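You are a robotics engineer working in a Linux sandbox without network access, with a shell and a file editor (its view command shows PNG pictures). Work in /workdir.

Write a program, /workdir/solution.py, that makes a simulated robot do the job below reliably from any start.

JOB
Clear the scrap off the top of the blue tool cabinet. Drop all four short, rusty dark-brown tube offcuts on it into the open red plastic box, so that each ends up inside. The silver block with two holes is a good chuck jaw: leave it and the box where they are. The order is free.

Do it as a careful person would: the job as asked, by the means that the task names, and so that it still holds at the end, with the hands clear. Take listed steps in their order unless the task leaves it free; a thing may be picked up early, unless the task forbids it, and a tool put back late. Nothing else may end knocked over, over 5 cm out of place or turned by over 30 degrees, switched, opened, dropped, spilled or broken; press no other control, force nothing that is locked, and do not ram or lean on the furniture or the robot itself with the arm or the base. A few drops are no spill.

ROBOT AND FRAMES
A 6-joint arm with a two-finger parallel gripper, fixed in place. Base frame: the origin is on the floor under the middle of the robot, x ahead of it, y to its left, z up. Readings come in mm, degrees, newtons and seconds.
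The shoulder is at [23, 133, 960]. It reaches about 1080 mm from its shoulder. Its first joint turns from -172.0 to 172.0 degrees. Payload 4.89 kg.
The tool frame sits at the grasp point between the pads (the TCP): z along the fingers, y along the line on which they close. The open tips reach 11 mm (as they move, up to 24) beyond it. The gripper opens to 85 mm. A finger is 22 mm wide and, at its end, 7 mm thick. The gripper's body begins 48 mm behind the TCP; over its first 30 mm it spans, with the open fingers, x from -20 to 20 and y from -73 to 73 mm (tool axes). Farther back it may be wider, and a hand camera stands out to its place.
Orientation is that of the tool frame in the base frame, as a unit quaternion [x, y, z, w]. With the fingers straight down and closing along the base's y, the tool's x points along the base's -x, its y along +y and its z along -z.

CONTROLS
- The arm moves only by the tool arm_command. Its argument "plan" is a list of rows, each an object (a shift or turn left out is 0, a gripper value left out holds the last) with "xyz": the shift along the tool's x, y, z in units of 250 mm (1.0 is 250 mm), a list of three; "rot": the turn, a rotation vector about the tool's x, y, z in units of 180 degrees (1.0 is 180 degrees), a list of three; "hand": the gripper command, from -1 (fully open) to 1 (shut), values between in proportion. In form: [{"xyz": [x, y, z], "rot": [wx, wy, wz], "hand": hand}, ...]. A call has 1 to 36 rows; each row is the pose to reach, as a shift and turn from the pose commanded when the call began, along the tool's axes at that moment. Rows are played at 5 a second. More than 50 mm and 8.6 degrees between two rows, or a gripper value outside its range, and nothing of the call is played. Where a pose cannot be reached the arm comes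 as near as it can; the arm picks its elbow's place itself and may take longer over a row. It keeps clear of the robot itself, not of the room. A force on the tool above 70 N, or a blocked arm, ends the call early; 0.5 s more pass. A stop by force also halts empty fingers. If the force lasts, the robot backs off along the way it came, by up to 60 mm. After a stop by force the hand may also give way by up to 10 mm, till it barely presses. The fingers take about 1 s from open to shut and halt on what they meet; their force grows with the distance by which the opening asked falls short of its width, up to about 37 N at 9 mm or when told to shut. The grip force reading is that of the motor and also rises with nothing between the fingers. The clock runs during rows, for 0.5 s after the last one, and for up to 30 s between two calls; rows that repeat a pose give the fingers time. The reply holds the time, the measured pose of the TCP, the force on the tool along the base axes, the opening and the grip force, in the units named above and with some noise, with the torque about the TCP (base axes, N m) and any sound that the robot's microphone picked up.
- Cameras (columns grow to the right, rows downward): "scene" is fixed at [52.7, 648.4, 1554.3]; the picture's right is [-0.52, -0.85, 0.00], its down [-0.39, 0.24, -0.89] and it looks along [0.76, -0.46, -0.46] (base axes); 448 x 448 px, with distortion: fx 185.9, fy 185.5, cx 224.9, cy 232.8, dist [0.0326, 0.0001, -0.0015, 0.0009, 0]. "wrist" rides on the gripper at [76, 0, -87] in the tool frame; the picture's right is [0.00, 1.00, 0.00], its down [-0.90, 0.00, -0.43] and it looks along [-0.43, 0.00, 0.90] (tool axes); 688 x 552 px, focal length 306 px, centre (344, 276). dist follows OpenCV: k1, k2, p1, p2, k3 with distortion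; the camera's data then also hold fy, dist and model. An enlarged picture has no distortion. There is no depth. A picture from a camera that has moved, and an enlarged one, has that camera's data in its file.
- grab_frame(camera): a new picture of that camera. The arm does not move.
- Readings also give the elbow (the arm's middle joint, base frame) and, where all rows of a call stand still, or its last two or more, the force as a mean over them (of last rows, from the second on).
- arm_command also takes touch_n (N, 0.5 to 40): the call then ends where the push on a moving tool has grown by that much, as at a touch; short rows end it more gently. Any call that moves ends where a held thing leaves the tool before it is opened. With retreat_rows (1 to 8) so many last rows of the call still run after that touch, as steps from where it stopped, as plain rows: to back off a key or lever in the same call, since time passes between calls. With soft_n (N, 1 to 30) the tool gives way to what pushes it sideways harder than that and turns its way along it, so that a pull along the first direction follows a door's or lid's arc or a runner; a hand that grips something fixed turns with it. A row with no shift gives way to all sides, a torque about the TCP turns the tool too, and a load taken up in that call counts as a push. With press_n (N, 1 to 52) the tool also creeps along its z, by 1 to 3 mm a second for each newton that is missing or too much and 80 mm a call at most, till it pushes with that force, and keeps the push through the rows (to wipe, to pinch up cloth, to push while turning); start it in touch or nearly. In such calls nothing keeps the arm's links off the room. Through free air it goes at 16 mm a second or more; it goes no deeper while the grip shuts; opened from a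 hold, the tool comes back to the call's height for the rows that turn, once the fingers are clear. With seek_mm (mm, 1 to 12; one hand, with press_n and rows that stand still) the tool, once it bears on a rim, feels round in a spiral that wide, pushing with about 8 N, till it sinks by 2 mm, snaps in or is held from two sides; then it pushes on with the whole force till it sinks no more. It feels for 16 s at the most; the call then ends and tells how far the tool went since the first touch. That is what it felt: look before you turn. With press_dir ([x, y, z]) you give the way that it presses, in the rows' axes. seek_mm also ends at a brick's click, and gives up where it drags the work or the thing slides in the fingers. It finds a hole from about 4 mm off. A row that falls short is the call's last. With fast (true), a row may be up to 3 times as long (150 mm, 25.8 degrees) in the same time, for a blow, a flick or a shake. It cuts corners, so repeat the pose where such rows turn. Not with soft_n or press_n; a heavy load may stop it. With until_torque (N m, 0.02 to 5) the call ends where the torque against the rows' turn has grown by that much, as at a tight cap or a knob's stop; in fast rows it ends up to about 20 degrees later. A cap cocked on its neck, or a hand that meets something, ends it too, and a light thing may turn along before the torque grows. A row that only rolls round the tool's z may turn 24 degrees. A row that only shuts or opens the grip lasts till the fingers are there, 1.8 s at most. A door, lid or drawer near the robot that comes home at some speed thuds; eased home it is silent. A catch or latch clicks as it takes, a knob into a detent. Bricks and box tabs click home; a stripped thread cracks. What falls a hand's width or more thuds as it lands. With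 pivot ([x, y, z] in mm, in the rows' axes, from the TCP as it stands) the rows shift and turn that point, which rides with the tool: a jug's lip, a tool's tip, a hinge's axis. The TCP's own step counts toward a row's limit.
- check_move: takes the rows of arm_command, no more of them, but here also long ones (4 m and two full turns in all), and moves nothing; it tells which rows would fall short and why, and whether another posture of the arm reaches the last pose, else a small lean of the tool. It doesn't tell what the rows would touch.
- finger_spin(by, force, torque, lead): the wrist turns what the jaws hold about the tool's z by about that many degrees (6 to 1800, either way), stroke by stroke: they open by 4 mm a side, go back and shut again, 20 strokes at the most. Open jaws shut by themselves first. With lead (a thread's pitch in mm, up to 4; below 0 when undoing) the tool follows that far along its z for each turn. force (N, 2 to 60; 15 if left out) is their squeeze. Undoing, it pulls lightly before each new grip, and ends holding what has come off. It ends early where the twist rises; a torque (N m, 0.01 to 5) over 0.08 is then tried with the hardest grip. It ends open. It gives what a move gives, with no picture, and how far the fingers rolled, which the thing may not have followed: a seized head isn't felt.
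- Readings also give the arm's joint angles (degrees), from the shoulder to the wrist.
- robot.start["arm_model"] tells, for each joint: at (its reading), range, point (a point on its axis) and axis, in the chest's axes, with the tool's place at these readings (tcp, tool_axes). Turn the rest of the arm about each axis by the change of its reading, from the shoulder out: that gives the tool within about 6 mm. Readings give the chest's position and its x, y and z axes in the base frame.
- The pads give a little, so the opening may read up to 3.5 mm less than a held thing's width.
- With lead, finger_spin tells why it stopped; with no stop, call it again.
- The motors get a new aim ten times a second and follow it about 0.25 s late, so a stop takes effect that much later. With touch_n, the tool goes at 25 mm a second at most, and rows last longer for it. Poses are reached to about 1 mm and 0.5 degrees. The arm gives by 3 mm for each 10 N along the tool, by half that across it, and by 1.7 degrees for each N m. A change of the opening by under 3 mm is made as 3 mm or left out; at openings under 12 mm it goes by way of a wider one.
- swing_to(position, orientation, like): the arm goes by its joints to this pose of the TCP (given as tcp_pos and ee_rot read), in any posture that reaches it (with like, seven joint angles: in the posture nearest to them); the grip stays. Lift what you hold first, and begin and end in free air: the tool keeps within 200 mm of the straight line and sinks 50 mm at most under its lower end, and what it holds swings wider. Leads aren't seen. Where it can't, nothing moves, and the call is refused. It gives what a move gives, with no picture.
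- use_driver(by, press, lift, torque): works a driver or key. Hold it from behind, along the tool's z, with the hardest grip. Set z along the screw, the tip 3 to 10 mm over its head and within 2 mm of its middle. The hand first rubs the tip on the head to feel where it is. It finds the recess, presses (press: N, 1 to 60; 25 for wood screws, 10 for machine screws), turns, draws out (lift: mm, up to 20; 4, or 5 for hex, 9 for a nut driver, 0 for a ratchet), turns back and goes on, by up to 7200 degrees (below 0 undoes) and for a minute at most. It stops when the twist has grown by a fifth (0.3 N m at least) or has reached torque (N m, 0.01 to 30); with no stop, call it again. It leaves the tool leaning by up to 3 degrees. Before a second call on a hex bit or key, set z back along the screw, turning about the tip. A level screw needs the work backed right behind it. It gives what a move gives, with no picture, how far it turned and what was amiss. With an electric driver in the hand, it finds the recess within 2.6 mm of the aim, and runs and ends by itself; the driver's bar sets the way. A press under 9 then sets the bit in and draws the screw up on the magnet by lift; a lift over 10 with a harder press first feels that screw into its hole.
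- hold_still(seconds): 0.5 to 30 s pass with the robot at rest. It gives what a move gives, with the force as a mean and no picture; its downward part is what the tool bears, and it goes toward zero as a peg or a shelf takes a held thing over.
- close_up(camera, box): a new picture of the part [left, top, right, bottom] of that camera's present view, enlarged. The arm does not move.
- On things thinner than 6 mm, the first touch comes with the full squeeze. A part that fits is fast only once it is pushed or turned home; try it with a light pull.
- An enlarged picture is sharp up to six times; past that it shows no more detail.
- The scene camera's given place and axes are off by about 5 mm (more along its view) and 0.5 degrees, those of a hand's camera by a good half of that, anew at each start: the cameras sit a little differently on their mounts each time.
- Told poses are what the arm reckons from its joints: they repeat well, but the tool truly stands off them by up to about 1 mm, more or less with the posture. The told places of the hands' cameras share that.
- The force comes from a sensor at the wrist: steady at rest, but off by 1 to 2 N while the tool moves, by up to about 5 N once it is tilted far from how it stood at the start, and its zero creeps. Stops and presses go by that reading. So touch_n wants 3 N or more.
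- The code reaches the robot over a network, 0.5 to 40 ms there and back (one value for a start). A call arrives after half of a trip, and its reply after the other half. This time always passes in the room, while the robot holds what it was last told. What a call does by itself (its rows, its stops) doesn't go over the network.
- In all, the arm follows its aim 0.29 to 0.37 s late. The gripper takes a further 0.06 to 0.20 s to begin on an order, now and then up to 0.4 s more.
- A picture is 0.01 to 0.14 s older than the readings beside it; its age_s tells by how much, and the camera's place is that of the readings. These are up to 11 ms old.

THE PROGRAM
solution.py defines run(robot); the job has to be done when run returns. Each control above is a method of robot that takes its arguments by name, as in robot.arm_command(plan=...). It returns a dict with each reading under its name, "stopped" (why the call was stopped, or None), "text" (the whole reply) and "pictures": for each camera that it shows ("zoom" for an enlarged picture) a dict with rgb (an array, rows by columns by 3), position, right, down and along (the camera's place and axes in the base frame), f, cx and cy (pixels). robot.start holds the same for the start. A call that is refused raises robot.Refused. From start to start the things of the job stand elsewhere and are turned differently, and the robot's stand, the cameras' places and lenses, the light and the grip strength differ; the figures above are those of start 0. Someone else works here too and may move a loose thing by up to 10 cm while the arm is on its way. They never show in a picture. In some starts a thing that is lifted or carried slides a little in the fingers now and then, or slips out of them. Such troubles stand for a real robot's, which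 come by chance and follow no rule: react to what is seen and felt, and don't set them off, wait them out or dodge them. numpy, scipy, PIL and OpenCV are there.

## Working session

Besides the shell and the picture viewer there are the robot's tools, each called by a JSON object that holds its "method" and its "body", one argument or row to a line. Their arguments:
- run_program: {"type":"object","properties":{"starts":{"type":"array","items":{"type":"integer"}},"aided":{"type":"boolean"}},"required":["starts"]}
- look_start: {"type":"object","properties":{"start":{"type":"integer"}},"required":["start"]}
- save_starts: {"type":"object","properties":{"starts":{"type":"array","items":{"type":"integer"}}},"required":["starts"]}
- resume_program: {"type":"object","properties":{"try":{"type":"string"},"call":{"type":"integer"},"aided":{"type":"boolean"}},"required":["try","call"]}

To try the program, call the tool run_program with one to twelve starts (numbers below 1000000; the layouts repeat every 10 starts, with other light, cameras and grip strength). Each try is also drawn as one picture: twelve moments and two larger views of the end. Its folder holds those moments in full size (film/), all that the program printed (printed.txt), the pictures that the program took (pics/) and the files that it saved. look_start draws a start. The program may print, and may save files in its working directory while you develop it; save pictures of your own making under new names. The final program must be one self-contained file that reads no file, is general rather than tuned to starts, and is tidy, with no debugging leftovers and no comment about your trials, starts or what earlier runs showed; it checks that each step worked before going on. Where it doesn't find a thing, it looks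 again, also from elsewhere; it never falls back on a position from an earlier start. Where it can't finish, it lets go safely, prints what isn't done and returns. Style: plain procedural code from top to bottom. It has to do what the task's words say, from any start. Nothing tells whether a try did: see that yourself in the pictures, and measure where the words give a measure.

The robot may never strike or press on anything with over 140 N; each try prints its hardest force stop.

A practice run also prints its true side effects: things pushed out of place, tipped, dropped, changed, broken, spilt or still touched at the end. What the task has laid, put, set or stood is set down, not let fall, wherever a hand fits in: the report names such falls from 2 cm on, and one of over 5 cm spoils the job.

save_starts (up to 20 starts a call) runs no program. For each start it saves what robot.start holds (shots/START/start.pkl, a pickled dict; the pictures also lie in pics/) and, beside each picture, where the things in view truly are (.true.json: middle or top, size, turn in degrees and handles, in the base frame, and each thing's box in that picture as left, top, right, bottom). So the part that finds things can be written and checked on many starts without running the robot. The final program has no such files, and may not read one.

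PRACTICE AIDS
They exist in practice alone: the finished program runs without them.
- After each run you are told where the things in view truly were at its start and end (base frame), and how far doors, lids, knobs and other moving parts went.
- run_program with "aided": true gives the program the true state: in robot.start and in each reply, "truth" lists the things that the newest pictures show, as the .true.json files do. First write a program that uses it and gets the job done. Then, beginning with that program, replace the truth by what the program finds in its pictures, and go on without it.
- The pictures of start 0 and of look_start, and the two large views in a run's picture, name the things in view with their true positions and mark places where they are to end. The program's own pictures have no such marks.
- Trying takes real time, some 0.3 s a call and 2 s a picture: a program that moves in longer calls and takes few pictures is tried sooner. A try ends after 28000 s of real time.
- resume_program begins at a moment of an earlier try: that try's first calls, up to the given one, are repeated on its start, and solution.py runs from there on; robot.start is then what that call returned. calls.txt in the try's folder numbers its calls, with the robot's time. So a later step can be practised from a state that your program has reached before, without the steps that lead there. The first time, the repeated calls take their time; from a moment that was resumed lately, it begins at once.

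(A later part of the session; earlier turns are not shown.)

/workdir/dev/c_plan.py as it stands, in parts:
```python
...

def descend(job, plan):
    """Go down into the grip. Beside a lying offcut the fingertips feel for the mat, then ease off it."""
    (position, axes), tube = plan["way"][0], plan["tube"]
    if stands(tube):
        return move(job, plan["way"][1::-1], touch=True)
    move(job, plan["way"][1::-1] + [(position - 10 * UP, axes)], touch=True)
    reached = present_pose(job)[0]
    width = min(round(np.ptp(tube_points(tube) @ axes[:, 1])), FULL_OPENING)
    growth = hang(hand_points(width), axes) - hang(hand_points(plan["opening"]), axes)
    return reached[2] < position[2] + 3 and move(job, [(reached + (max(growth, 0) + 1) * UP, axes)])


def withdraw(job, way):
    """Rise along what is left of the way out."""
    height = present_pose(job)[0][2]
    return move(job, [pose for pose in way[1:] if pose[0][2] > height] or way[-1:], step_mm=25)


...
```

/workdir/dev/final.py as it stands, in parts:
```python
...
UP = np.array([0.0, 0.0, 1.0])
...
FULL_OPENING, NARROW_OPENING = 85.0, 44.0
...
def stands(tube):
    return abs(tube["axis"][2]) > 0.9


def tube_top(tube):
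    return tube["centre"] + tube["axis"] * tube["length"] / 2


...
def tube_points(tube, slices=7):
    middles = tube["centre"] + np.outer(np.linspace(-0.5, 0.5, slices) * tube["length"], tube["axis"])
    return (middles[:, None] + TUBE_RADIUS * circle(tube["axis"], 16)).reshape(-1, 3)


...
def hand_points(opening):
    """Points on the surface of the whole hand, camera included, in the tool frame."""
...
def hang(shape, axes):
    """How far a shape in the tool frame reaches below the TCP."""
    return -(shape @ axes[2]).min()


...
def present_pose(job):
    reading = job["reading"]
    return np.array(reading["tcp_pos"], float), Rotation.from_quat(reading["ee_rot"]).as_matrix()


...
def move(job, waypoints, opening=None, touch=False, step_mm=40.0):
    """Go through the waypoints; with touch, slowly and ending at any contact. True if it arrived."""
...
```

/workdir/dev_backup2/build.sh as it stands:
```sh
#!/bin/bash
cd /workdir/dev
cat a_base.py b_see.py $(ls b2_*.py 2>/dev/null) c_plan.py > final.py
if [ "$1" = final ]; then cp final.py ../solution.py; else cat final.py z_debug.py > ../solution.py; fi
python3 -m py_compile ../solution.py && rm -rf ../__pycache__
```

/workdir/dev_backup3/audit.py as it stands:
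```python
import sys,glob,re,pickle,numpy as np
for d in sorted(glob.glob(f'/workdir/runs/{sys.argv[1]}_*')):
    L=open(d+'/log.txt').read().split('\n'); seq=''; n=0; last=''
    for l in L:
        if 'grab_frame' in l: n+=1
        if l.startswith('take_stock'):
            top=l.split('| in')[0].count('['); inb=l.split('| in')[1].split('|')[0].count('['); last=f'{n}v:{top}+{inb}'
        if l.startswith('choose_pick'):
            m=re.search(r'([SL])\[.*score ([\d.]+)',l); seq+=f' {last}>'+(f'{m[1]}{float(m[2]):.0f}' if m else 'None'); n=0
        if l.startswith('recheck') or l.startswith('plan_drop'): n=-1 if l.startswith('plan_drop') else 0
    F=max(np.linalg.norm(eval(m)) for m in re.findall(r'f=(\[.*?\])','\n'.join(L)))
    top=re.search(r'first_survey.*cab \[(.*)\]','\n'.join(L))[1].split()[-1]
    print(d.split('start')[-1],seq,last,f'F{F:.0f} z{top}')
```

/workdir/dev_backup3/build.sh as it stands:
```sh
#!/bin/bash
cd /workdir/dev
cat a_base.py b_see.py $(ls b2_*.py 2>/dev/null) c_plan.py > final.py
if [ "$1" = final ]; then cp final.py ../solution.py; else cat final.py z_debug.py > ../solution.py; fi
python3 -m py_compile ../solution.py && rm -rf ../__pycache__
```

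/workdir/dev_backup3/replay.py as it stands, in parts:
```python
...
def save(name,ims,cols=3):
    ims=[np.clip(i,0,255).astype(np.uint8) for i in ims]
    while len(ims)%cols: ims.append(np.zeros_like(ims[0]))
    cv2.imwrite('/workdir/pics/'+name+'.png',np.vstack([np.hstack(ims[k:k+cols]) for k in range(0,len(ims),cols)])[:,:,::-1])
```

```bash
cd /workdir; cp dev/final_v031.py solution.py; cut -c1-330 runs/032_start4443/log.txt | sed -n 1,110p; grep -E "take_stock|first_survey" runs/032_start3001/log.txt | cut -c1-330
```

```text
  #1 t=2.4 rows=9  tcp=[549.7, -130.3, 1406.7] w=85.1 g=0.1 f=[0.0, 0.2, 0.1]  
  #2 grab_frame
  #3 t=5.9 rows=12  tcp=[745.6, 99.5, 1307.6] w=85.1 g=0.0 f=[0.1, 0.1, -0.2]  
  #4 grab_frame
  #5 t=11.3 rows=23  tcp=[747.6, 88.6, 1308.5] w=85.1 g=0.2 f=[-0.1, 0.0, -0.3]  
  #6 grab_frame
first_survey (1.6s) mount [ 3.4  0.7 -2.5  0.1 -0.1 -0.1] cab [ 758.9 -151.9    0.2  221.5  331.7  954. ]
take_stock (1.5s) top S[632.2  64.8 993.3]L79 S[577.1 103.1 985.5]L63 S[717.9 156.4 980. ]L52 S[ 959.6   25.5 1000.6]L93 | in  | cab [ 758.9 -151.9  221.5  331.7] box [ 759.3 -244.4   89.8  200.   150.1 1126.2] jaw [749.   77.6]
choose_pick (1.5s) S[632.2  64.8 993.3]L79 score 13.0 open 58 z [0.0, 0.0, -1.0] yaw 6 [ 632.2   64.8 1002.5] [ 646.    64.8 1236.7]
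  #7 t=18.8 rows=13  tcp=[645.5, 64.1, 1237.4] w=58.4 g=0.1 f=[0.7, 0.3, -0.1]  
  #8 grab_frame
recheck (0.2s) True S[632.5  64.7 993.3]L79
  #9 t=26.7 rows=6 touch tcp=[632.2, 64.2, 1066.1] w=58.4 g=0.0 f=[0.9, 0.4, -0.3]  
  #10 grab_frame
recheck (0.4s) True S[633.1  64.7 993.3]L79
  #11 t=30.7 rows=4 touch tcp=[633.2, 64.7, 1002.5] w=58.4 g=0.1 f=[0.2, 0.6, -0.1]  
  #12 t=32.5 rows=3  tcp=[633.2, 64.8, 1002.6] w=29.6 g=21.3 f=[0.3, 0.8, -0.3]  
  #13 t=35.8 rows=13  tcp=[706.0, 12.3, 1236.7] w=29.6 g=21.4 f=[0.3, 0.1, -1.2]  
plan_drop (0.1s) 1 [ 746.1 -152.1 1006.6] z [-0.0, -0.0, -1.0]
  #14 t=37.7 rows=6  tcp=[746.1, -152.1, 1236.2] w=29.6 g=22.2 f=[0.3, 0.5, -0.9]  
  #15 grab_frame
  #16 t=48.0 rows=7 touch tcp=[746.7, -152.5, 1006.6] w=29.6 g=21.7 f=[1.1, 0.4, 0.6] stopped in row 6: the force on the tool changed by as much as was asked; the commanded pose now lies on the row's line, as far along as the tool got 
  #17 t=49.6 rows=3  tcp=[746.7, -152.5, 1006.6] w=48.8 g=0.0 f=[0.3, 0.1, 0.3]  
  #18 t=52.1 rows=9  tcp=[746.1, -152.0, 1236.5] w=48.8 g=0.1 f=[0.3, 0.1, 0.0]  
  #19 t=54.2 rows=5  tcp=[694.7, -45.2, 1298.4] w=84.8 g=0.1 f=[0.2, 0.0, 0.0]  
  #20 grab_frame
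  #21 t=58.2 rows=14  tcp=[777.2, 20.7, 1298.7] w=84.8 g=0.0 f=[0.6, -0.2, -0.1]  
  #22 grab_frame
take_stock (1.5s) top S[577.5 103.4 985.7]L63 S[718.  156.5 981.2]L54 S[960.7  26.  999.8]L92 | in S[ 746.5 -153.6  994.5]L81 | cab [ 758.9 -151.9  221.5  331.7] box [ 759.3 -244.4   89.8  200.   150.1 1126.2] jaw [748.6  78.9]
choose_pick (1.5s) S[577.5 103.4 985.7]L63 score 13.0 open 58 z [0.0, 0.0, -1.0] yaw 11 [577.5 103.4 987.5] [ 643.    71.3 1221.7]
  #23 t=65.0 rows=15  tcp=[642.6, 71.1, 1222.1] w=57.9 g=0.1 f=[0.6, 0.4, -0.1]  
  #24 grab_frame
recheck (0.3s) True S[577.8 103.2 985.7]L63
  #25 t=73.5 rows=6 touch tcp=[577.5, 103.2, 1051.2] w=57.9 g=0.0 f=[0.4, -0.3, 0.4]  
  #26 grab_frame
recheck (0.5s) True S[578.4 102.7 985.7]L63
  #27 t=77.6 rows=4 touch tcp=[578.4, 102.7, 987.7] w=57.9 g=0.0 f=[0.3, 0.1, 0.1]  
  #28 t=79.8 rows=3  tcp=[578.4, 102.8, 987.7] w=29.6 g=21.6 f=[0.7, -0.1, 0.3]  
  #29 t=83.5 rows=15  tcp=[706.4, 12.1, 1221.0] w=29.6 g=21.5 f=[-0.1, 0.4, -1.5]  
plan_drop (0.2s) 1 [ 745.7 -257.6  991.7] z [-0.0, -0.0, -1.0]
  #30 t=86.1 rows=9  tcp=[744.9, -257.8, 1223.4] w=29.6 g=21.7 f=[0.4, 0.0, -1.3]  
  #31 grab_frame
  #32 t=96.5 rows=8 touch tcp=[745.6, -258.1, 991.4] w=29.6 g=21.5 f=[0.5, 0.3, 0.3] stopped in row 7: the force on the tool changed by as much as was asked; the commanded pose now lies on the row's line, as far along as the tool got 
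  #33 t=98.1 rows=3  tcp=[745.6, -258.1, 991.4] w=49.3 g=0.0 f=[0.2, 0.5, 0.2]  
  #34 t=100.5 rows=9  tcp=[745.4, -257.1, 1222.1] w=49.3 g=0.0 f=[0.4, 0.5, 0.1]  
  #35 t=103.0 rows=7  tcp=[694.6, -45.5, 1298.4] w=85.1 g=0.1 f=[0.2, 0.0, 0.1]  
  #36 grab_frame
  #37 t=107.0 rows=14  tcp=[776.6, 22.1, 1299.1] w=85.1 g=0.1 f=[0.1, 0.1, -0.4]  
  #38 grab_frame
take_stock (1.5s) top S[718.2 156.4 981.3]L55 S[ 960.2   26.1 1000.2]L92 | in S[ 746.2 -153.8  994.4]L81 S[ 745.6 -260.6  985.7]L63 | cab [ 758.9 -151.9  221.5  331.7] box [ 759.3 -244.4   89.8  200.   150.1 1126.2] jaw [748.6  78.9]
choose_pick (0.9s) S[718.2 156.4 981.3]L55 score 13.0 open 58 z [0.0, 0.0, -1.0] yaw 13 [718.2 156.4 985. ] [ 718.5   71.4 1219.2]
  #39 t=113.2 rows=15  tcp=[718.2, 70.6, 1218.9] w=57.9 g=0.0 f=[0.2, 0.4, -0.1]  
  #40 grab_frame
recheck (0.3s) True S[718.2 156.1 981.3]L55
  #41 t=122.1 rows=6 touch tcp=[717.4, 156.1, 1042.4] w=57.9 g=0.0 f=[0.1, 0.2, 0.0]  
  #42 grab_frame
recheck (0.5s) True S[718.5 155.8 981.3]L55
  #43 t=126.0 rows=4 touch tcp=[718.4, 155.4, 989.0] w=57.9 g=0.3 f=[0.6, -0.3, 1.7] stopped in row 4: the force on the tool changed by as much as was asked; the commanded pose now lies on the row's line, as far along as the tool got 
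  #44 t=129.0 rows=12  tcp=[717.4, 71.4, 1219.0] w=57.9 g=0.0 f=[0.3, 0.1, -0.2]  
  #45 t=131.1 rows=5  tcp=[694.0, -44.8, 1297.7] w=85.1 g=0.1 f=[0.0, 0.5, 0.1]  
  #46 grab_frame
  #47 t=135.1 rows=14  tcp=[776.6, 21.3, 1299.9] w=85.1 g=0.1 f=[0.0, -0.4, -0.4]  
  #48 grab_frame
take_stock (1.4s) top S[718.1 156.3 981.2]L54 S[ 960.5   25.9 1000.1]L92 | in S[ 746.4 -154.1  994.2]L80 S[ 745.6 -260.6  986.3]L65 | cab [ 758.9 -151.9  221.5  331.7] box [ 759.3 -244.4   89.8  200.   150.1 1126.2] jaw [748.8  78.2]
choose_pick (1.0s) S[718.1 156.3 981.2]L54 score 11.0 open 58 z [0.0, 0.0, -1.0] yaw -7 [718.1 156.3 985. ] [ 718.4   71.2 1219.2]
  #49 t=140.8 rows=13  tcp=[718.6, 71.0, 1218.7] w=57.9 g=0.0 f=[0.2, 0.2, -0.2]  
  #50 grab_frame
recheck (0.3s) True S[718.2 155.9 981.2]L54
  #51 t=149.8 rows=6 touch tcp=[718.1, 155.6, 1042.2] w=57.9 g=0.1 f=[0.2, 0.2, 0.1]  
  #52 grab_frame
recheck (0.5s) True S[718.  155.7 981.2]L54
  #53 t=153.6 rows=4 touch tcp=[718.0, 155.5, 989.1] w=57.9 g=0.1 f=[0.3, -0.5, 0.9] stopped in row 4: the force on the tool changed by as much as was asked; the commanded pose now lies on the row's line, as far along as the tool got 
  #54 t=156.6 rows=12  tcp=[718.5, 71.9, 1219.3] w=57.9 g=0.0 f=[-0.1, 0.4, 0.0]  
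  #55 t=158.7 rows=5  tcp=[694.5, -44.7, 1297.9] w=85.1 g=0.1 f=[-0.2, 0.2, -0.3]  
  #56 grab_frame
  #57 t=162.6 rows=14  tcp=[776.6, 21.6, 1299.6] w=85.1 g=0.0 f=[0.2, 0.4, 0.1]  
  #58 grab_frame
take_stock (1.3s) top S[718.2 156.2 981.4]L55 S[ 960.4   26.1 1000.1]L92 | in S[ 746.5 -154.1  994.2]L80 S[ 746.9 -262.2  984.6]L61 | cab [ 758.9 -151.9  221.5  331.7] box [ 759.3 -244.4   89.8  200.   150.1 1126.2] jaw [748.7  78.3]
choose_pick (1.3s) S[718.2 156.2 981.4]L55 score 9.4 open 58 z [0.0, 0.0, -1.0] yaw 33 [718.2 156.2 985. ] [ 718.5   71.4 1219.2]
  #59 t=169.6 rows=18  tcp=[718.1, 71.2, 1219.8] w=57.9 g=0.0 f=[0.5, -0.3, 0.2]  
  #60 grab_frame
recheck (0.3s) True S[718.3 155.9 981.4]L55
  #61 t=178.6 rows=6 touch tcp=[718.0, 156.0, 1041.7] w=57.9 g=0.1 f=[0.2, 0.8, 0.4]  
  #62 grab_frame
recheck (0.4s) True S[718.4 155.6 981.4]L55
  #63 t=182.4 rows=4 touch tcp=[718.6, 155.1, 989.2] w=57.9 g=0.1 f=[0.1, -0.2, 1.1] stopped in row 4: the force on the tool changed by as much as was asked; the commanded pose now lies on the row's line, as far along as the tool got 
  #64 t=185.4 rows=12  tcp=[717.8, 71.4, 1219.4] w=57.9 g=0.0 f=[0.5, 0.5, -0.3]  
  #65 t=187.7 rows=6  tcp=[695.0, -44.6, 1297.3] w=85.1 g=0.0 f=[0.3, 0.5, -0.3]  
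  #66 grab_frame
  #67 t=191.6 rows=14  tcp=[775.7, 21.8, 1299.5] w=85.1 g=0.1 f=[0.1, -0.7, 0.2]  
  #68 grab_frame
take_stock (1.4s) top S[718.2 156.4 981.2]L54 S[ 960.7   26.2 1000.1]L92 | in S[ 746.9 -153.9  994.3]L81 S[ 745.2 -259.6  987. ]L66 | cab [ 758.9 -151.9  221.5  331.7] box [ 759.3 -244.4   89.8  200.   150.1 1126.2] jaw [749.   78.8]
choose_pick (1.5s) S[ 960.7   26.2 1000.1]L92 score 9.0 open 58 z [0.4, 0.08, -0.91] yaw 12 [ 960.7   26.2 1016.2] [ 874.7   25.9 1250.5]
  #69 t=198.1 rows=15  tcp=[875.2, 25.8, 1250.0] w=57.9 g=0.2 f=[-0.4, 0.7, 0.1]  
  #70 grab_frame
recheck (0.3s) True S[ 959.8   26.3 1000.1]L92
  #71 t=206.8 rows=6 touch tcp=[960.0, 26.8, 1080.3] w=57.9 g=0.0 f=[-0.4, -0.1, 0.0]  
  #72 grab_frame
recheck (0.5s) True S[ 956.9   26.4 1000.1]L92
  #73 t=210.9 rows=4 touch tcp=[957.1, 26.4, 1016.8] w=57.9 g=0.0 f=[-0.3, 0.3, 0.1]  
  #74 t=212.7 rows=3  tcp=[957.1, 26.4, 1016.9] w=30.1 g=21.7 f=[-0.1, 0.1, 0.5]  
  #75 t=216.5 rows=15  tcp=[861.2, 63.9, 1250.1] w=30.1 g=21.7 f=[-0.4, -0.2, -1.7]  
plan_drop (0.1s) 1 [ 854.7 -178.9 1020.9] z [0.4, 0.08, -0.91]
  #76 t=219.0 rows=8  tcp=[855.5, -178.8, 1250.7] w=30.1 g=22.1 f=[-0.4, 0.0, -1.1]  
  #77 grab_frame
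  #78 t=229.4 rows=7 touch tcp=[855.3, -179.1, 1020.7] w=30.1 g=21.4 f=[0.0, -0.4, 0.8] stopped in row 7: the force on the tool changed by as much as was asked; the commanded pose now lies on the row's line, as far along as the tool got 
  #79 t=231.0 rows=3  tcp=[855.3, -179.1, 1020.7] w=49.3 g=0.1 f=[-0.7, -0.2, 0.4]  
  #80 t=233.5 rows=9  tcp=[854.2, -179.6, 1251.0] w=49.3 g=0.1 f=[-0.2, -0.2, -0.1]  
  #81 t=235.9 rows=7  tcp=[694.9, -45.1, 1298.0] w=85.1 g=0.0 f=[0.1, 0.1, -0.1]  
  #82 grab_frame
first_survey (1.6s) mount [ 0.2 -0.6  1.5 -0.1  0.1 -0.1] cab [ 759.5 -101.    90.1  328.6  217.7  961. ]
take_stock (1.5s) top S[563.4  44.8 990.1]L58 S[863.1 206.7 987.1]L52 S[569.4 127.7 998.2]L74 | in  | cab [ 759.5 -101.   328.6  217.7] box [ 813.7 -230.4   90.1  198.5  147.6 1132.5] jaw [803.5  89.4]
take_stock (3.2s) top S[563.4  44.7 990.2]L58 S[863.2 206.7 987. ]L52 S[569.3 127.7 997.9]L74 | in  | cab [ 759.5 -101.   328.6  217.7] box [ 813.7 -230.4   90.1  198.5  147.6 1132.5] jaw [803.4  89.3]
take_stock (4.3s) top S[563.4  44.7 990.2]L58 S[863.2 206.7 987. ]L52 S[569.3 127.7 997.9]L74 | in  | cab [ 759.5 -101.   328.6  217.7] box [ 813.7 -230.4   90.1  198.5  147.6 1132.5] jaw [803.4  89.3]
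take_stock (1.8s) top S[563.4  44.7 990.2]L58 S[863.6 207.1 986.6]L51 S[569.3 127.7 997.9]L74 S[ 938.   204.3 1006.6]L91 | in  | cab [ 759.5 -101.   328.6  217.7] box [ 813.7 -230.4   90.1  198.5  147.6 1132.5] jaw [803.7  89.6]
take_stock (1.1s) top S[863.4 207.1 986.8]L52 S[569.6 127.5 997.8]L74 | in S[ 774.9 -139.5  992.1]L62 | cab [ 759.5 -101.   328.6  217.7] box [ 813.7 -230.4   90.1  198.5  147.6 1132.5] jaw [803.7  89.4]
take_stock (1.1s) top S[863.4 207.1 986.8]L52 S[569.6 127.5 997.8]L74 | in S[ 774.8 -139.5  992.1]L62 | cab [ 759.5 -101.   328.6  217.7] box [ 813.7 -230.4   90.1  198.5  147.6 1132.5] jaw [803.7  89.4]
take_stock (1.6s) top S[863.6 207.2 986.5]L51 S[569.6 127.5 998. ]L74 S[ 936.4  203.4 1008.1]L94 | in S[ 774.8 -139.5  992.1]L62 | cab [ 759.5 -101.   328.6  217.7] box [ 813.7 -230.4   90.1  198.5  147.6 1132.5] jaw [803.7  89.1]
take_stock (0.9s) top S[569.6 127.6 997.9]L74 | in S[ 774.9 -191.5  987.4]L53 S[ 775.  -139.6  992. ]L62 | cab [ 759.5 -101.   328.6  217.7] box [ 813.7 -230.4   90.1  198.5  147.6 1132.5] jaw [803.9  89.2]
take_stock (0.9s) top S[569.6 127.6 997.9]L74 | in S[ 774.5 -191.2  987.9]L54 S[ 774.9 -139.5  992.1]L62 | cab [ 759.5 -101.   328.6  217.7] box [ 813.7 -230.4   90.1  198.5  147.6 1132.5] jaw [803.9  89.2]
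take_stock (0.7s) top S[569.6 127.6 997.9]L74 S[ 936.2  203.2 1008.2]L94 | in S[ 774.5 -191.2  987.9]L54 S[ 774.9 -139.5  992.1]L62 | cab [ 759.5 -101.   328.6  217.7] box [ 813.7 -230.4   90.1  198.5  147.6 1132.5] jaw [803.2  89.3]
take_stock (1.0s) top  | in S[ 774.7 -139.5  992.1]L62 S[ 774.4 -191.4  988. ]L54 | cab [ 759.5 -101.   328.6  217.7] box [ 813.7 -230.4   90.1  198.5  147.6 1132.5] jaw [803.5  89.2]
take_stock (1.1s) top  | in S[ 774.7 -139.4  992.2]L62 S[ 774.4 -191.3  988.1]L54 S[ 865.6 -135.2 1000.1]L78 | cab [ 759.5 -101.   328.6  217.7] box [ 813.7 -230.4   90.1  198.5  147.6 1132.5] jaw [803.5  89.2]
take_stock (0.7s) top S[ 935.9  203.1 1008.4]L95 | in S[ 774.7 -139.4  992.2]L62 S[ 774.4 -191.3  988.1]L54 S[ 865.6 -135.2 1000.1]L78 | cab [ 759.5 -101.   328.6  217.7] box [ 813.7 -230.4   90.1  198.5  147.6 1132.5] jaw [803.6  89.5]
take_stock (0.7s) top  | in S[ 774.6 -139.5  992.1]L62 S[ 774.4 -191.2  988. ]L54 S[ 829.8 -217.4 1008.6]L95 | cab [ 759.5 -101.   328.6  217.7] box [ 813.7 -230.4   90.1  198.5  147.6 1132.5] jaw [803.5  89.6]
take_stock (0.6s) top  | in S[ 774.6 -139.6  992.1]L62 S[ 774.4 -191.5  987.9]L54 S[ 829.9 -218.  1008.2]L94 S[ 865.6 -135.3 1000.1]L78 | cab [ 759.5 -101.   328.6  217.7] box [ 813.7 -230.4   90.1  198.5  147.6 1132.5] jaw [803.5  89.6]
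```

```bash
cd /workdir/dev; python3 - <<'E'
s=open('c_plan.py').read()
old=s[s.index('def descend(job, plan):'):s.index('def withdraw(job, way):')]
new='''def descend(job, plan):
    """Go down into the grip. Fingertips that meet the mat or its lip there ease off it; by a lying offcut they feel for it."""
    (position, axes), tube = plan["way"][0], plan["tube"]
    if stands(tube):
        if move(job, plan["way"][1::-1], touch=True):
            return True
        highest = min(position[2] + 8, tube_top(tube)[2] - 8)
    else:
        move(job, plan["way"][1::-1] + [(position - 10 * UP, axes)], touch=True)
        highest = position[2] + 3
    reached = present_pose(job)[0]
    width = min(round(np.ptp(tube_points(tube) @ axes[:, 1])), FULL_OPENING)
    growth = hang(hand_points(width), axes) - hang(hand_points(plan["opening"]), axes)
    return reached[2] < highest and move(job, [(reached + (max(growth, 0) + 1) * UP, axes)])


'''
open('c_plan.py','w').write(s.replace(old,new))
E
./build.sh; cat t40.py; for r in 027 ; do python3 audit.py $r; done; ls -d /workdir/runs/*8 | tail -20
```

```text
exec(open('t30.py').read())
import os
for d in sorted(glob.glob('/workdir/runs/027*')):
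    n=os.path.basename(d); start,log,snaps=load(n)
    for k,(nm,kw,r) in enumerate(log,1):
        if nm=='arm_command' and r['stopped'] and 'left the tool' in r['stopped']:
            job=dict([s for c,s in snaps if c<k][-1]); g=[x for a,b,x in log[:k-1] if a=='arm_command' and len(b['plan'])==3 and b['plan'][0].get('hand')==1.0][-1]
            p0=np.array(g['tcp_pos']); tube=min(job['on_top'],key=lambda t:np.linalg.norm((t['centre']-p0)[:2]))
            pr=[x for a,b,x in log[:k-1] if a=='arm_command'][-1]; P=np.array(pr['tcp_pos']); A=Rotation.from_quat(pr['ee_rot']).as_matrix()
            path=[P+A@np.array(row['xyz'])*250 for row in kw['plan']]; path=[q for q in path if q[2]>p0[2]+40]
            gap=min(room_distance(job,tube_points(tube)+q-p0,other_tubes(job,tube)).min() for q in path)
            print(n[9:],k,'S' if stands(tube) else 'L',round(tube['length']),'grip',g['grasp_force'],'least gap of load',round(gap),r['stopped'][:18],r.get('sound',''),r['force'])
2000  3v:4+0>S13 4v:4+0>S13 2v:3+1>S13 2v:3+1>S12 2v:3+1>S11 2v:3+1>S9 2v:2+2>S6 2v:1+3>L8 2v:1+3>L7 2v:1+3>L10 2v:1+3>L8 4v:0+4 F3 z965.
2001  3v:4+0>S13 5v:4+0>S13 5v:4+0>S13 4v:3+1>S13 4v:2+2>S10 2v:1+3>L10 2v:1+3>L10 3v:0+4 F3 z961.
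2002  3v:4+0>S13 2v:4+0>S13 2v:3+1>S13 2v:2+2>S13 2v:1+3>S12 3v:1+3>None 3v:1+3>None 2v:1+3>None 2v:1+3>None 3v:1+3>None 3v:1+3>None 2v:1+3>None 2v:1+3>None 3v:1+3 F3 z962.
2003  3v:4+0>S13 2v:3+1>S13 2v:2+2>S13 2v:1+3>S10 4v:0+4 F2 z961.
2004  3v:4+0>S13 2v:3+1>S13 2v:2+2>S10 2v:1+3>S9 4v:0+4 F2 z962.
2005  3v:4+0>S13 2v:3+1>S13 2v:2+2>S13 2v:1+3>S12 4v:0+4 F2 z963.
2006  3v:4+0>S13 2v:3+1>S13 2v:2+2>S12 2v:1+3>S9 4v:0+4 F2 z962.
2007  3v:4+0>S13 2v:3+1>S13 2v:2+2>S13 2v:2+2>S13 3v:1+3>S11 3v:0+4 F3 z960.
2008  3v:4+0>S13 3v:3+1>S13 3v:2+2>S12 2v:1+3>S11 2v:0+4 F2 z959.
2009  3v:4+0>S13 2v:3+1>S12 2v:2+2>S12 2v:1+3>S6 2v:1+3>S2 3v:0+4 F2 z963.
/workdir/runs/008_start8
/workdir/runs/009_start28
/workdir/runs/011_start38
/workdir/runs/012_start38
/workdir/runs/013_start38
/workdir/runs/013_start48
/workdir/runs/014_start48
/workdir/runs/014_start58
/workdir/runs/015_start68
/workdir/runs/016_start78
/workdir/runs/021_start108
/workdir/runs/022_start1018
/workdir/runs/023_start18
/workdir/runs/024_start18
/workdir/runs/025_start58
/workdir/runs/026_start58
/workdir/runs/027_start2008
/workdir/runs/029_start2008
/workdir/runs/030_start3008
/workdir/runs/031_start4998
```

{"method": "run_program", "body": {
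  "starts": [4443,3008,4998,6018,6128]
}}

```text
start 4443: the program ran to its end; ended at 219 s after 74 calls; force stops 0; side effects: none; picture: runs/033_start4443/film.png
truly, at the start (base frame, mm): rusty offcut middle [719.0, 156.0, 985.0], turned 99.0 degrees; scrap box middle [760.0, -241.0, 1045.0], turned 0.0 degrees; rusty offcut middle [579.0, 103.0, 989.0], turned -89.0 degrees; rusty offcut middle [959.0, 27.0, 1005.0], turned -81.0 degrees; rusty offcut middle [634.0, 65.0, 997.0], turned -8.0 degrees
truly, at the end (base frame, mm): rusty offcut middle [718.0, -335.0, 989.0], turned 125.0 degrees; scrap box middle [760.0, -241.0, 1045.0], turned 0.0 degrees; rusty offcut middle [746.0, -256.0, 993.0], turned -89.0 degrees; rusty offcut middle [855.0, -151.0, 1009.0], turned -81.0 degrees
truly, parts that move: top tool cabinet drawer slides from 0 (shut) to 375 (open) mm: 0 at the start, 0 to 0 on the way, 0 at the end; second tool cabinet drawer slides from 0 (shut) to 375 (open) mm: 0 at the start, 0 to 0 on the way, 0 at the end; third tool cabinet drawer slides from 0 (shut) to 375 (open) mm: 0 at the start, 0 to 0 on the way, 0 at the end; fourth tool cabinet drawer slides from 0 (shut) to 375 (open) mm: 0 at the start, 0 to 0 on the way, 0 at the end
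Done: all 4 offcuts are in the box.

start 3008: the program ran to its end; ended at 277 s after 99 calls; force stops 0; side effects: none; picture: runs/033_start3008/film.png
truly, at the start (base frame, mm): rusty offcut middle [780.0, -88.0, 985.0], turned -26.0 degrees; scrap box middle [705.0, -293.0, 1045.0], turned -87.0 degrees; rusty offcut middle [625.0, 74.0, 989.0], turned -156.0 degrees; rusty offcut middle [891.0, -27.0, 1005.0], turned -49.0 degrees; rusty offcut middle [626.0, -2.0, 997.0], turned -63.0 degrees
truly, at the end (base frame, mm): rusty offcut middle [824.0, -302.0, 989.0], turned 32.0 degrees; scrap box middle [705.0, -293.0, 1045.0], turned -87.0 degrees; rusty offcut middle [645.0, -337.0, 979.0], turned 130.0 degrees; rusty offcut middle [745.0, -252.0, 1009.0], turned -49.0 degrees; rusty offcut middle [665.0, -256.0, 1001.0], turned -54.0 degrees
truly, parts that move: top tool cabinet drawer slides from 0 (shut) to 375 (open) mm: 0 at the start, 0 to 0 on the way, 0 at the end; second tool cabinet drawer slides from 0 (shut) to 375 (open) mm: 0 at the start, 0 to 0 on the way, 0 at the end; third tool cabinet drawer slides from 0 (shut) to 375 (open) mm: 0 at the start, 0 to 0 on the way, 0 at the end; fourth tool cabinet drawer slides from 0 (shut) to 375 (open) mm: 0 at the start, 0 to 0 on the way, 0 at the end
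#13 [653.8, -43.9, 1104.5] w=0.0  the held thing left the too
#26 [656.7, 21.6, 1069.4] w=0.0  the held thing left the too
Done: all 4 offcuts are in the box.

start 4998: the program ran to its end; ended at 390 s after 151 calls; force stops 0; side effects: none; picture: runs/033_start4998/film.png
truly, at the start (base frame, mm): rusty offcut middle [780.0, -88.0, 985.0], turned -26.0 degrees; scrap box middle [705.0, -293.0, 1045.0], turned -87.0 degrees; rusty offcut middle [625.0, 74.0, 989.0], turned -156.0 degrees; rusty offcut middle [891.0, -27.0, 1005.0], turned -49.0 degrees; rusty offcut middle [626.0, -2.0, 997.0], turned -63.0 degrees
truly, at the end (base frame, mm): scrap box middle [705.0, -293.0, 1045.0], turned -87.0 degrees; rusty offcut middle [744.0, -306.0, 979.0], turned -144.0 degrees; rusty offcut middle [690.0, -253.0, 1001.0], turned -63.0 degrees; soft chuck jaw middle [733.0, -10.0, 980.0], turned 0.0 degrees
truly, parts that move: top tool cabinet drawer slides from 0 (shut) to 375 (open) mm: 0 at the start, 0 to 0 on the way, 0 at the end; second tool cabinet drawer slides from 0 (shut) to 375 (open) mm: 0 at the start, 0 to 0 on the way, 0 at the end; third tool cabinet drawer slides from 0 (shut) to 375 (open) mm: 0 at the start, 0 to 0 on the way, 0 at the end; fourth tool cabinet drawer slides from 0 (shut) to 375 (open) mm: 0 at the start, 0 to 0 on the way, 0 at the end
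#31 [667.0, -45.2, 1108.3] w=0.0  the held thing left the too
#46 [849.5, -40.7, 1100.6] w=0.0  the held thing left the too
#73 recheck False True
#85 [791.2, -34.4, 1068.2] w=0.0  the held thing left the too
#99 [785.5, -14.8, 1079.2] w=0.0  the held thing left the too
#129 [848.1, -39.0, 1094.8] w=0.0  the held thing left the too
Done: all 4 offcuts are in the box.

start 6018: the program ran to its end; ended at 215 s after 74 calls; force stops 0; side effects: none; picture: runs/033_start6018/film.png
truly, at the start (base frame, mm): rusty offcut middle [780.0, -88.0, 985.0], turned -26.0 degrees; scrap box middle [705.0, -293.0, 1045.0], turned -87.0 degrees; rusty offcut middle [625.0, 74.0, 989.0], turned -156.0 degrees; rusty offcut middle [891.0, -27.0, 1005.0], turned -49.0 degrees; rusty offcut middle [626.0, -2.0, 997.0], turned -63.0 degrees
truly, at the end (base frame, mm): rusty offcut middle [746.0, -332.0, 989.0], turned 65.0 degrees; scrap box middle [705.0, -293.0, 1045.0], turned -87.0 degrees; rusty offcut middle [639.0, -311.0, 993.0], turned -156.0 degrees; rusty offcut middle [769.0, -251.0, 1009.0], turned -49.0 degrees; rusty offcut middle [689.0, -253.0, 1001.0], turned -63.0 degrees
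truly, parts that move: top tool cabinet drawer slides from 0 (shut) to 375 (open) mm: 0 at the start, 0 to 0 on the way, 0 at the end; second tool cabinet drawer slides from 0 (shut) to 375 (open) mm: 0 at the start, 0 to 0 on the way, 0 at the end; third tool cabinet drawer slides from 0 (shut) to 375 (open) mm: 0 at the start, 0 to 0 on the way, 0 at the end; fourth tool cabinet drawer slides from 0 (shut) to 375 (open) mm: 0 at the start, 0 to 0 on the way, 0 at the end
Done: all 4 offcuts are in the box.

start 6128: the program ran to its end; ended at 219 s after 74 calls; force stops 0; side effects: none; picture: runs/033_start6128/film.png
truly, at the start (base frame, mm): rusty offcut middle [780.0, -88.0, 985.0], turned -26.0 degrees; scrap box middle [705.0, -293.0, 1045.0], turned -87.0 degrees; rusty offcut middle [625.0, 74.0, 989.0], turned -156.0 degrees; rusty offcut middle [891.0, -27.0, 1005.0], turned -49.0 degrees; rusty offcut middle [626.0, -2.0, 997.0], turned -63.0 degrees
truly, at the end (base frame, mm): rusty offcut middle [771.0, -329.0, 989.0], turned 64.0 degrees; scrap box middle [705.0, -293.0, 1045.0], turned -87.0 degrees; rusty offcut middle [640.0, -310.0, 993.0], turned -156.0 degrees; rusty offcut middle [768.0, -250.0, 1009.0], turned -49.0 degrees; rusty offcut middle [690.0, -253.0, 1001.0], turned -63.0 degrees
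truly, parts that move: top tool cabinet drawer slides from 0 (shut) to 375 (open) mm: 0 at the start, 0 to 0 on the way, 0 at the end; second tool cabinet drawer slides from 0 (shut) to 375 (open) mm: 0 at the start, 0 to 0 on the way, 0 at the end; third tool cabinet drawer slides from 0 (shut) to 375 (open) mm: 0 at the start, 0 to 0 on the way, 0 at the end; fourth tool cabinet drawer slides from 0 (shut) to 375 (open) mm: 0 at the start, 0 to 0 on the way, 0 at the end
Done: all 4 offcuts are in the box.
```

```bash
cd /workdir; cmp dev/final.py solution.py; diff dev/final_v031.py dev/final.py; grep -h first_survey runs/033_start4443/log.txt; for s in 4443 4998; do grep take_stock runs/033_start$s/log.txt | tail -1 | cut -c1-260; done; python3 -c "
from PIL import Image
import glob
im=Image.new('RGB',(1548,828))
for r,s in enumerate((4443,4998)):
    for k,f in enumerate(sorted(glob.glob(f'runs/033_start{s}/pics/*_wrist.png'))[-4:-1]): im.paste(Image.open(f).resize((516,414),Image.LANCZOS),(516*k,414*r))
im.save('dev/chk033.png')
"; cat dev/x_tips.py
```

```text
1226c1226
<     """Go down into the grip. Beside a lying offcut the fingertips feel for the mat, then ease off it."""
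---
>     """Go down into the grip. Fingertips that meet the mat or its lip there ease off it; by a lying offcut they feel for it."""
1229,1230c1229,1234
<         return move(job, plan["way"][1::-1], touch=True)
<     move(job, plan["way"][1::-1] + [(position - 10 * UP, axes)], touch=True)
---
>         if move(job, plan["way"][1::-1], touch=True):
>             return True
>         highest = min(position[2] + 8, tube_top(tube)[2] - 8)
>     else:
>         move(job, plan["way"][1::-1] + [(position - 10 * UP, axes)], touch=True)
>         highest = position[2] + 3
1234c1238
<     return reached[2] < position[2] + 3 and move(job, [(reached + (max(growth, 0) + 1) * UP, axes)])
---
>     return reached[2] < highest and move(job, [(reached + (max(growth, 0) + 1) * UP, axes)])
first_survey (1.8s) mount [ 3.7  0.7 -2.7  0.1 -0.1 -0.1] cab [ 758.4 -152.3    0.1  220.6  331.4  956. ]
take_stock (1.5s) top  | in S[ 717.  -336.7  985. ]L58 S[ 853.3 -150.8 1005.8]L100 S[ 747.3 -153.8  995. ]L78 S[ 744.7 -257.7  988.5]L65 | cab [ 758.4 -152.3  220.6  331.4] box [ 758.7 -243.4   89.8  199.4  149.3 1128.1] jaw [748.8  78.5]
take_stock (1.0s) top  | in S[ 639.7 -282.3 1008.9]L92 S[ 688.7 -254.  1001.9]L78 L[ 741.7 -305.6  982. ]L57@127 L[ 657. -338.  982.]L50@13 | cab [ 708.8 -163.3  218.1  290.7] box [ 702.6 -293.6    2.4  197.8  148.2 1133.9] jaw [733.  -11.8]


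# practice only: take every standing offcut with the fingertip grip
def standing_grips(job, tube):
    ahead = heading(tube["centre"] - job["arm"]["base"])
    for yaw, tilt, depth in itertools.product(range(-150, 151, 10), (24, 32, -24), (30, 19)):
        yield abs(yaw) / 90 + (depth < 30) + (tilt != 24), standing_grip(tube, ahead + yaw, tilt, 0, depth, 20), 58cmp: EOF on ‘dev/final.py’ after byte 71234, line 1444
```

View /workdir/dev/chk033.png

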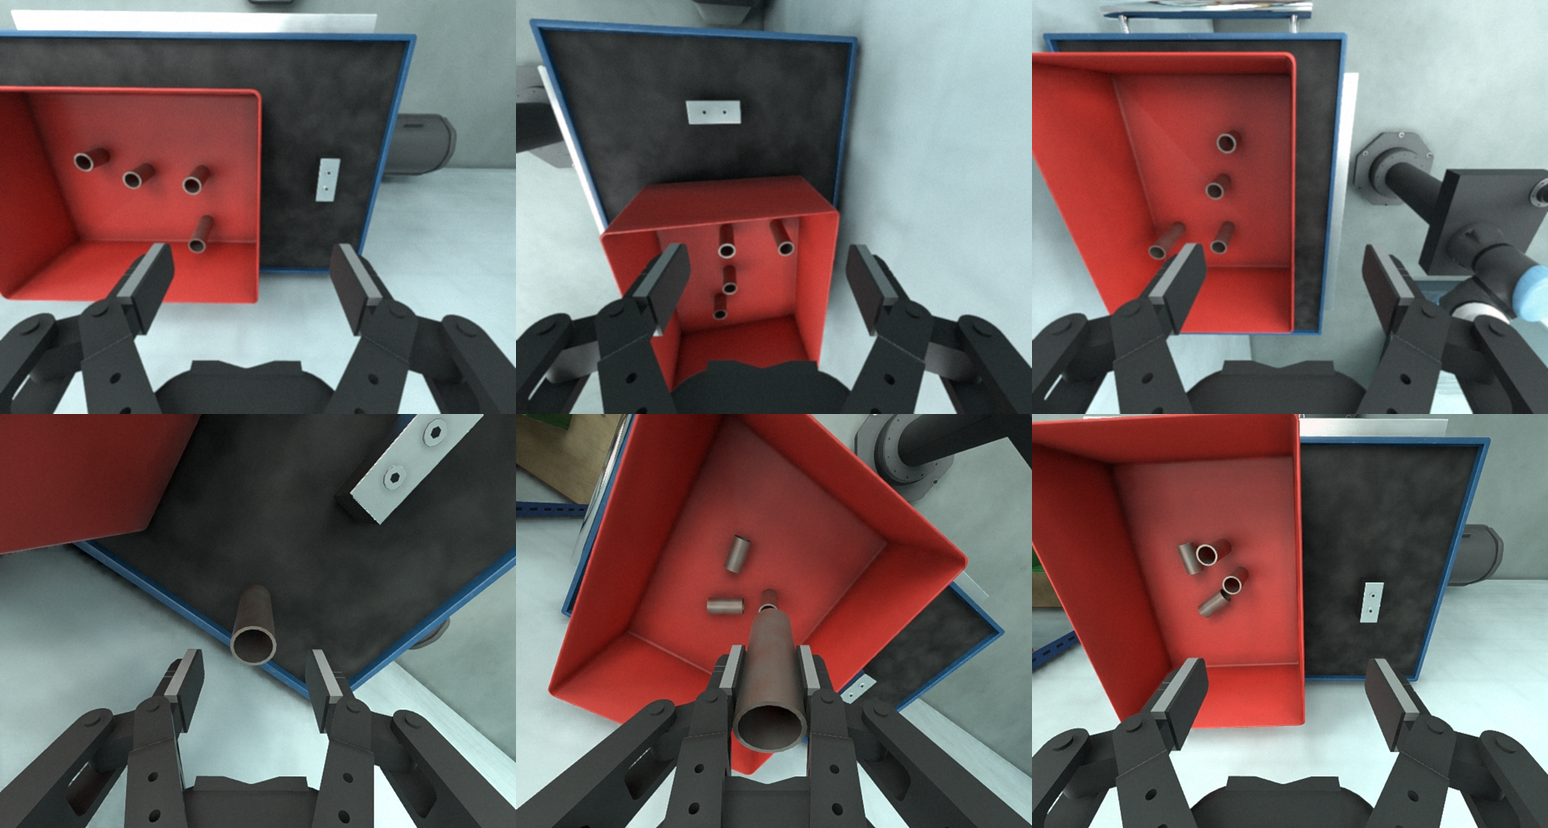

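```bash
cd /workdir/dev; cat > x_low.py <<'E'


# practice only: the mat is taken to be 7 mm lower than it is
def mat_height(cabinet, views):
    return 953.0
E
cat final.py x_low.py z_debug.py > ../solution.py; python3 -m py_compile ../solution.py; rm -rf ../__pycache__
```

```text
(no output)
```

{"method": "run_program", "body": {
  "starts": [4443,3003,4221,4665]
}}

```text
start 4443: the program ran to its end; ended at 232 s after 79 calls; force stops 0; side effects: none; picture: runs/034_start4443/film.png
truly, at the start (base frame, mm): rusty offcut middle [719.0, 156.0, 985.0], turned 99.0 degrees; scrap box middle [760.0, -241.0, 1045.0], turned 0.0 degrees; rusty offcut middle [579.0, 103.0, 989.0], turned -89.0 degrees; rusty offcut middle [959.0, 27.0, 1005.0], turned -81.0 degrees; rusty offcut middle [634.0, 65.0, 997.0], turned -8.0 degrees
truly, at the end (base frame, mm): rusty offcut middle [720.0, -311.0, 989.0], turned 159.0 degrees; scrap box middle [760.0, -241.0, 1045.0], turned 0.0 degrees; rusty offcut middle [748.0, -259.0, 993.0], turned -89.0 degrees; rusty offcut middle [830.0, -153.0, 1009.0], turned -81.0 degrees; rusty offcut middle [746.0, -152.0, 1001.0], turned -8.0 degrees; soft chuck jaw middle [750.0, 79.0, 980.0], turned 0.0 degrees
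truly, parts that move: top tool cabinet drawer slides from 0 (shut) to 375 (open) mm: 0 at the start, 0 to 0 on the way, 0 at the end; second tool cabinet drawer slides from 0 (shut) to 375 (open) mm: 0 at the start, 0 to 0 on the way, 0 at the end; third tool cabinet drawer slides from 0 (shut) to 375 (open) mm: 0 at the start, 0 to 0 on the way, 0 at the end; fourth tool cabinet drawer slides from 0 (shut) to 375 (open) mm: 0 at the start, 0 to 0 on the way, 0 at the end
Done: all 4 offcuts are in the box.

start 3003: the program ran to its end; ended at 319 s after 115 calls; force stops 0; side effects: none; picture: runs/034_start3003/film.png
truly, at the start (base frame, mm): rusty offcut middle [719.0, 156.0, 985.0], turned 99.0 degrees; scrap box middle [760.0, -241.0, 1045.0], turned 0.0 degrees; rusty offcut middle [579.0, 103.0, 989.0], turned -89.0 degrees; rusty offcut middle [959.0, 27.0, 1005.0], turned -81.0 degrees; rusty offcut middle [634.0, 65.0, 997.0], turned -8.0 degrees
truly, at the end (base frame, mm): rusty offcut middle [815.0, -139.0, 979.0], turned -126.0 degrees; scrap box middle [760.0, -242.0, 1045.0], turned 0.0 degrees; rusty offcut middle [749.0, -258.0, 993.0], turned -86.0 degrees; rusty offcut middle [830.0, -231.0, 1009.0], turned -88.0 degrees; rusty offcut middle [752.0, -151.0, 1001.0], turned -10.0 degrees; soft chuck jaw middle [750.0, 79.0, 980.0], turned 0.0 degrees
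truly, parts that move: top tool cabinet drawer slides from 0 (shut) to 375 (open) mm: 0 at the start, 0 to 0 on the way, 0 at the end; second tool cabinet drawer slides from 0 (shut) to 375 (open) mm: 0 at the start, 0 to 0 on the way, 0 at the end; third tool cabinet drawer slides from 0 (shut) to 375 (open) mm: 0 at the start, 0 to 0 on the way, 0 at the end; fourth tool cabinet drawer slides from 0 (shut) to 375 (open) mm: 0 at the start, 0 to 0 on the way, 0 at the end
#46 [695.5, 80.2, 1075.3] w=0.0  the held thing left the too
#59 [630.2, 62.5, 1136.3] w=0.0 : the held thing left the to
#72 [919.1, 24.9, 1149.0] w=0.0  the held thing left the too
Done: all 4 offcuts are in the box.

start 4221: the program ran to its end; ended at 299 s after 104 calls; force stops 0; side effects: none; picture: runs/034_start4221/film.png
truly, at the start (base frame, mm): rusty offcut middle [864.0, 208.0, 985.0], turned -98.0 degrees; scrap box middle [814.0, -230.0, 1045.0], turned 0.0 degrees; rusty offcut middle [563.0, 45.0, 989.0], turned -176.0 degrees; rusty offcut middle [939.0, 205.0, 1005.0], turned -158.0 degrees; rusty offcut middle [569.0, 128.0, 997.0], turned -8.0 degrees
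truly, at the end (base frame, mm): rusty offcut middle [869.0, -138.0, 989.0], turned -101.0 degrees; scrap box middle [814.0, -230.0, 1045.0], turned 0.0 degrees; rusty offcut middle [776.0, -141.0, 993.0], turned -145.0 degrees; rusty offcut middle [777.0, -194.0, 1009.0], turned 138.0 degrees; rusty offcut middle [844.0, -223.0, 1001.0], turned -38.0 degrees
truly, parts that move: top tool cabinet drawer slides from 0 (shut) to 375 (open) mm: 0 at the start, 0 to 0 on the way, 0 at the end; second tool cabinet drawer slides from 0 (shut) to 375 (open) mm: 0 at the start, 0 to 0 on the way, 0 at the end; third tool cabinet drawer slides from 0 (shut) to 375 (open) mm: 0 at the start, 0 to 0 on the way, 0 at the end; fourth tool cabinet drawer slides from 0 (shut) to 375 (open) mm: 0 at the start, 0 to 0 on the way, 0 at the end
#76 [904.1, 171.5, 1099.6] w=0.0  the held thing left the too
Done: all 4 offcuts are in the box.

start 4665: the program ran to its end; ended at 232 s after 83 calls; force stops 0; side effects: none; picture: runs/034_start4665/film.png
truly, at the start (base frame, mm): rusty offcut middle [797.0, 187.0, 985.0], turned -66.0 degrees; scrap box middle [747.0, -230.0, 1045.0], turned 0.0 degrees; rusty offcut middle [544.0, 163.0, 989.0], turned -117.0 degrees; rusty offcut middle [717.0, 143.0, 1005.0], turned -119.0 degrees; rusty offcut middle [621.0, 50.0, 997.0], turned 3.0 degrees
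truly, at the end (base frame, mm): rusty offcut middle [712.0, -300.0, 989.0], turned -36.0 degrees; scrap box middle [747.0, -230.0, 1045.0], turned 0.0 degrees; rusty offcut middle [738.0, -248.0, 993.0], turned -116.0 degrees; rusty offcut middle [738.0, -194.0, 1009.0], turned -89.0 degrees; rusty offcut middle [738.0, -142.0, 1001.0], turned 4.0 degrees; soft chuck jaw middle [737.0, 90.0, 980.0], turned 0.0 degrees; top tool cabinet drawer middle [611.0, -100.0, 872.0], slid to 0.0 (shut 0.0, open 375.0)
truly, parts that move: top tool cabinet drawer slides from 0 (shut) to 375 (open) mm: 0 at the start, 0 to 0 on the way, 0 at the end; second tool cabinet drawer slides from 0 (shut) to 375 (open) mm: 0 at the start, 0 to 0 on the way, 0 at the end; third tool cabinet drawer slides from 0 (shut) to 375 (open) mm: 0 at the start, 0 to 0 on the way, 0 at the end; fourth tool cabinet drawer slides from 0 (shut) to 375 (open) mm: 0 at the start, 0 to 0 on the way, 0 at the end
#10 recheck False True
Done: all 4 offcuts are in the box.
```

```bash
cd /workdir; for s in 4443 3003 4221 4665; do echo == $s; grep -A2 -E "touch tcp.* w=(5[0-9]|4[0-9])\..*stopped" runs/034_start$s/log.txt | cut -c1-130; done; cd dev; python3 - <<'E'
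s=open('c_plan.py').read()
s=s.replace('"""Go down into the grip. Fingertips that meet the mat or its lip there ease off it; by a lying offcut they feel for it."""',
 '"""Go down into the grip, feeling for the mat beside a lying offcut. Fingertips that touch down ease off again."""')
open('c_plan.py','w').write(s)
E
./build.sh final; cmp final.py ../solution.py && echo clean; grep -nE "open\(|pickle|truth|practice|debug" ../solution.py; python3 -m pyflakes ../solution.py 2>&1 | head
```

```text
== 4443
  #47 t=139.4 rows=4 touch tcp=[717.7, 155.7, 988.7] w=57.9 g=0.0 f=[0.6, -0.4, 0.9] stopped in row 4: the force on the tool chang
  #48 t=140.4 rows=2  tcp=[717.6, 156.0, 994.4] w=57.9 g=0.0 f=[0.5, 0.2, -0.5]  
  #49 t=142.2 rows=3  tcp=[717.5, 156.0, 994.5] w=30.1 g=21.5 f=[0.6, 0.1, -0.5]  
== 3003
  #43 t=126.5 rows=4 touch tcp=[718.3, 156.8, 988.8] w=58.4 g=0.0 f=[0.5, -0.6, 1.7] stopped in row 4: the force on the tool chang
  #44 t=127.6 rows=2  tcp=[718.0, 157.0, 993.4] w=58.4 g=0.0 f=[-0.5, -0.3, -0.1]  
  #45 t=129.7 rows=3  tcp=[718.0, 157.0, 993.5] w=29.6 g=40.7 f=[-0.7, -0.1, 0.2]  
--
  #83 t=226.0 rows=4 touch tcp=[771.5, 15.4, 981.2] w=54.0 g=0.1 f=[-0.3, -0.4, 1.2] stopped in row 4: the force on the tool chang
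  #84 t=227.1 rows=2  tcp=[771.4, 15.2, 985.4] w=54.0 g=0.1 f=[-0.2, -0.2, -0.5]  
  #85 t=229.0 rows=3  tcp=[771.4, 15.2, 985.5] w=29.6 g=40.9 f=[0.2, -0.1, -0.1]  
== 4221
  #33 t=93.9 rows=4 touch tcp=[862.9, 208.5, 988.4] w=58.5 g=0.0 f=[0.7, -1.1, 1.5] stopped in row 4: the force on the tool change
  #34 t=95.0 rows=2  tcp=[862.6, 208.8, 993.3] w=58.5 g=0.0 f=[0.4, -0.1, -0.5]  
  #35 t=96.9 rows=3  tcp=[862.6, 208.7, 993.3] w=30.0 g=30.5 f=[0.4, -0.6, -0.3]  
== 4665
clean
python3.13: No module named pyflakes
```

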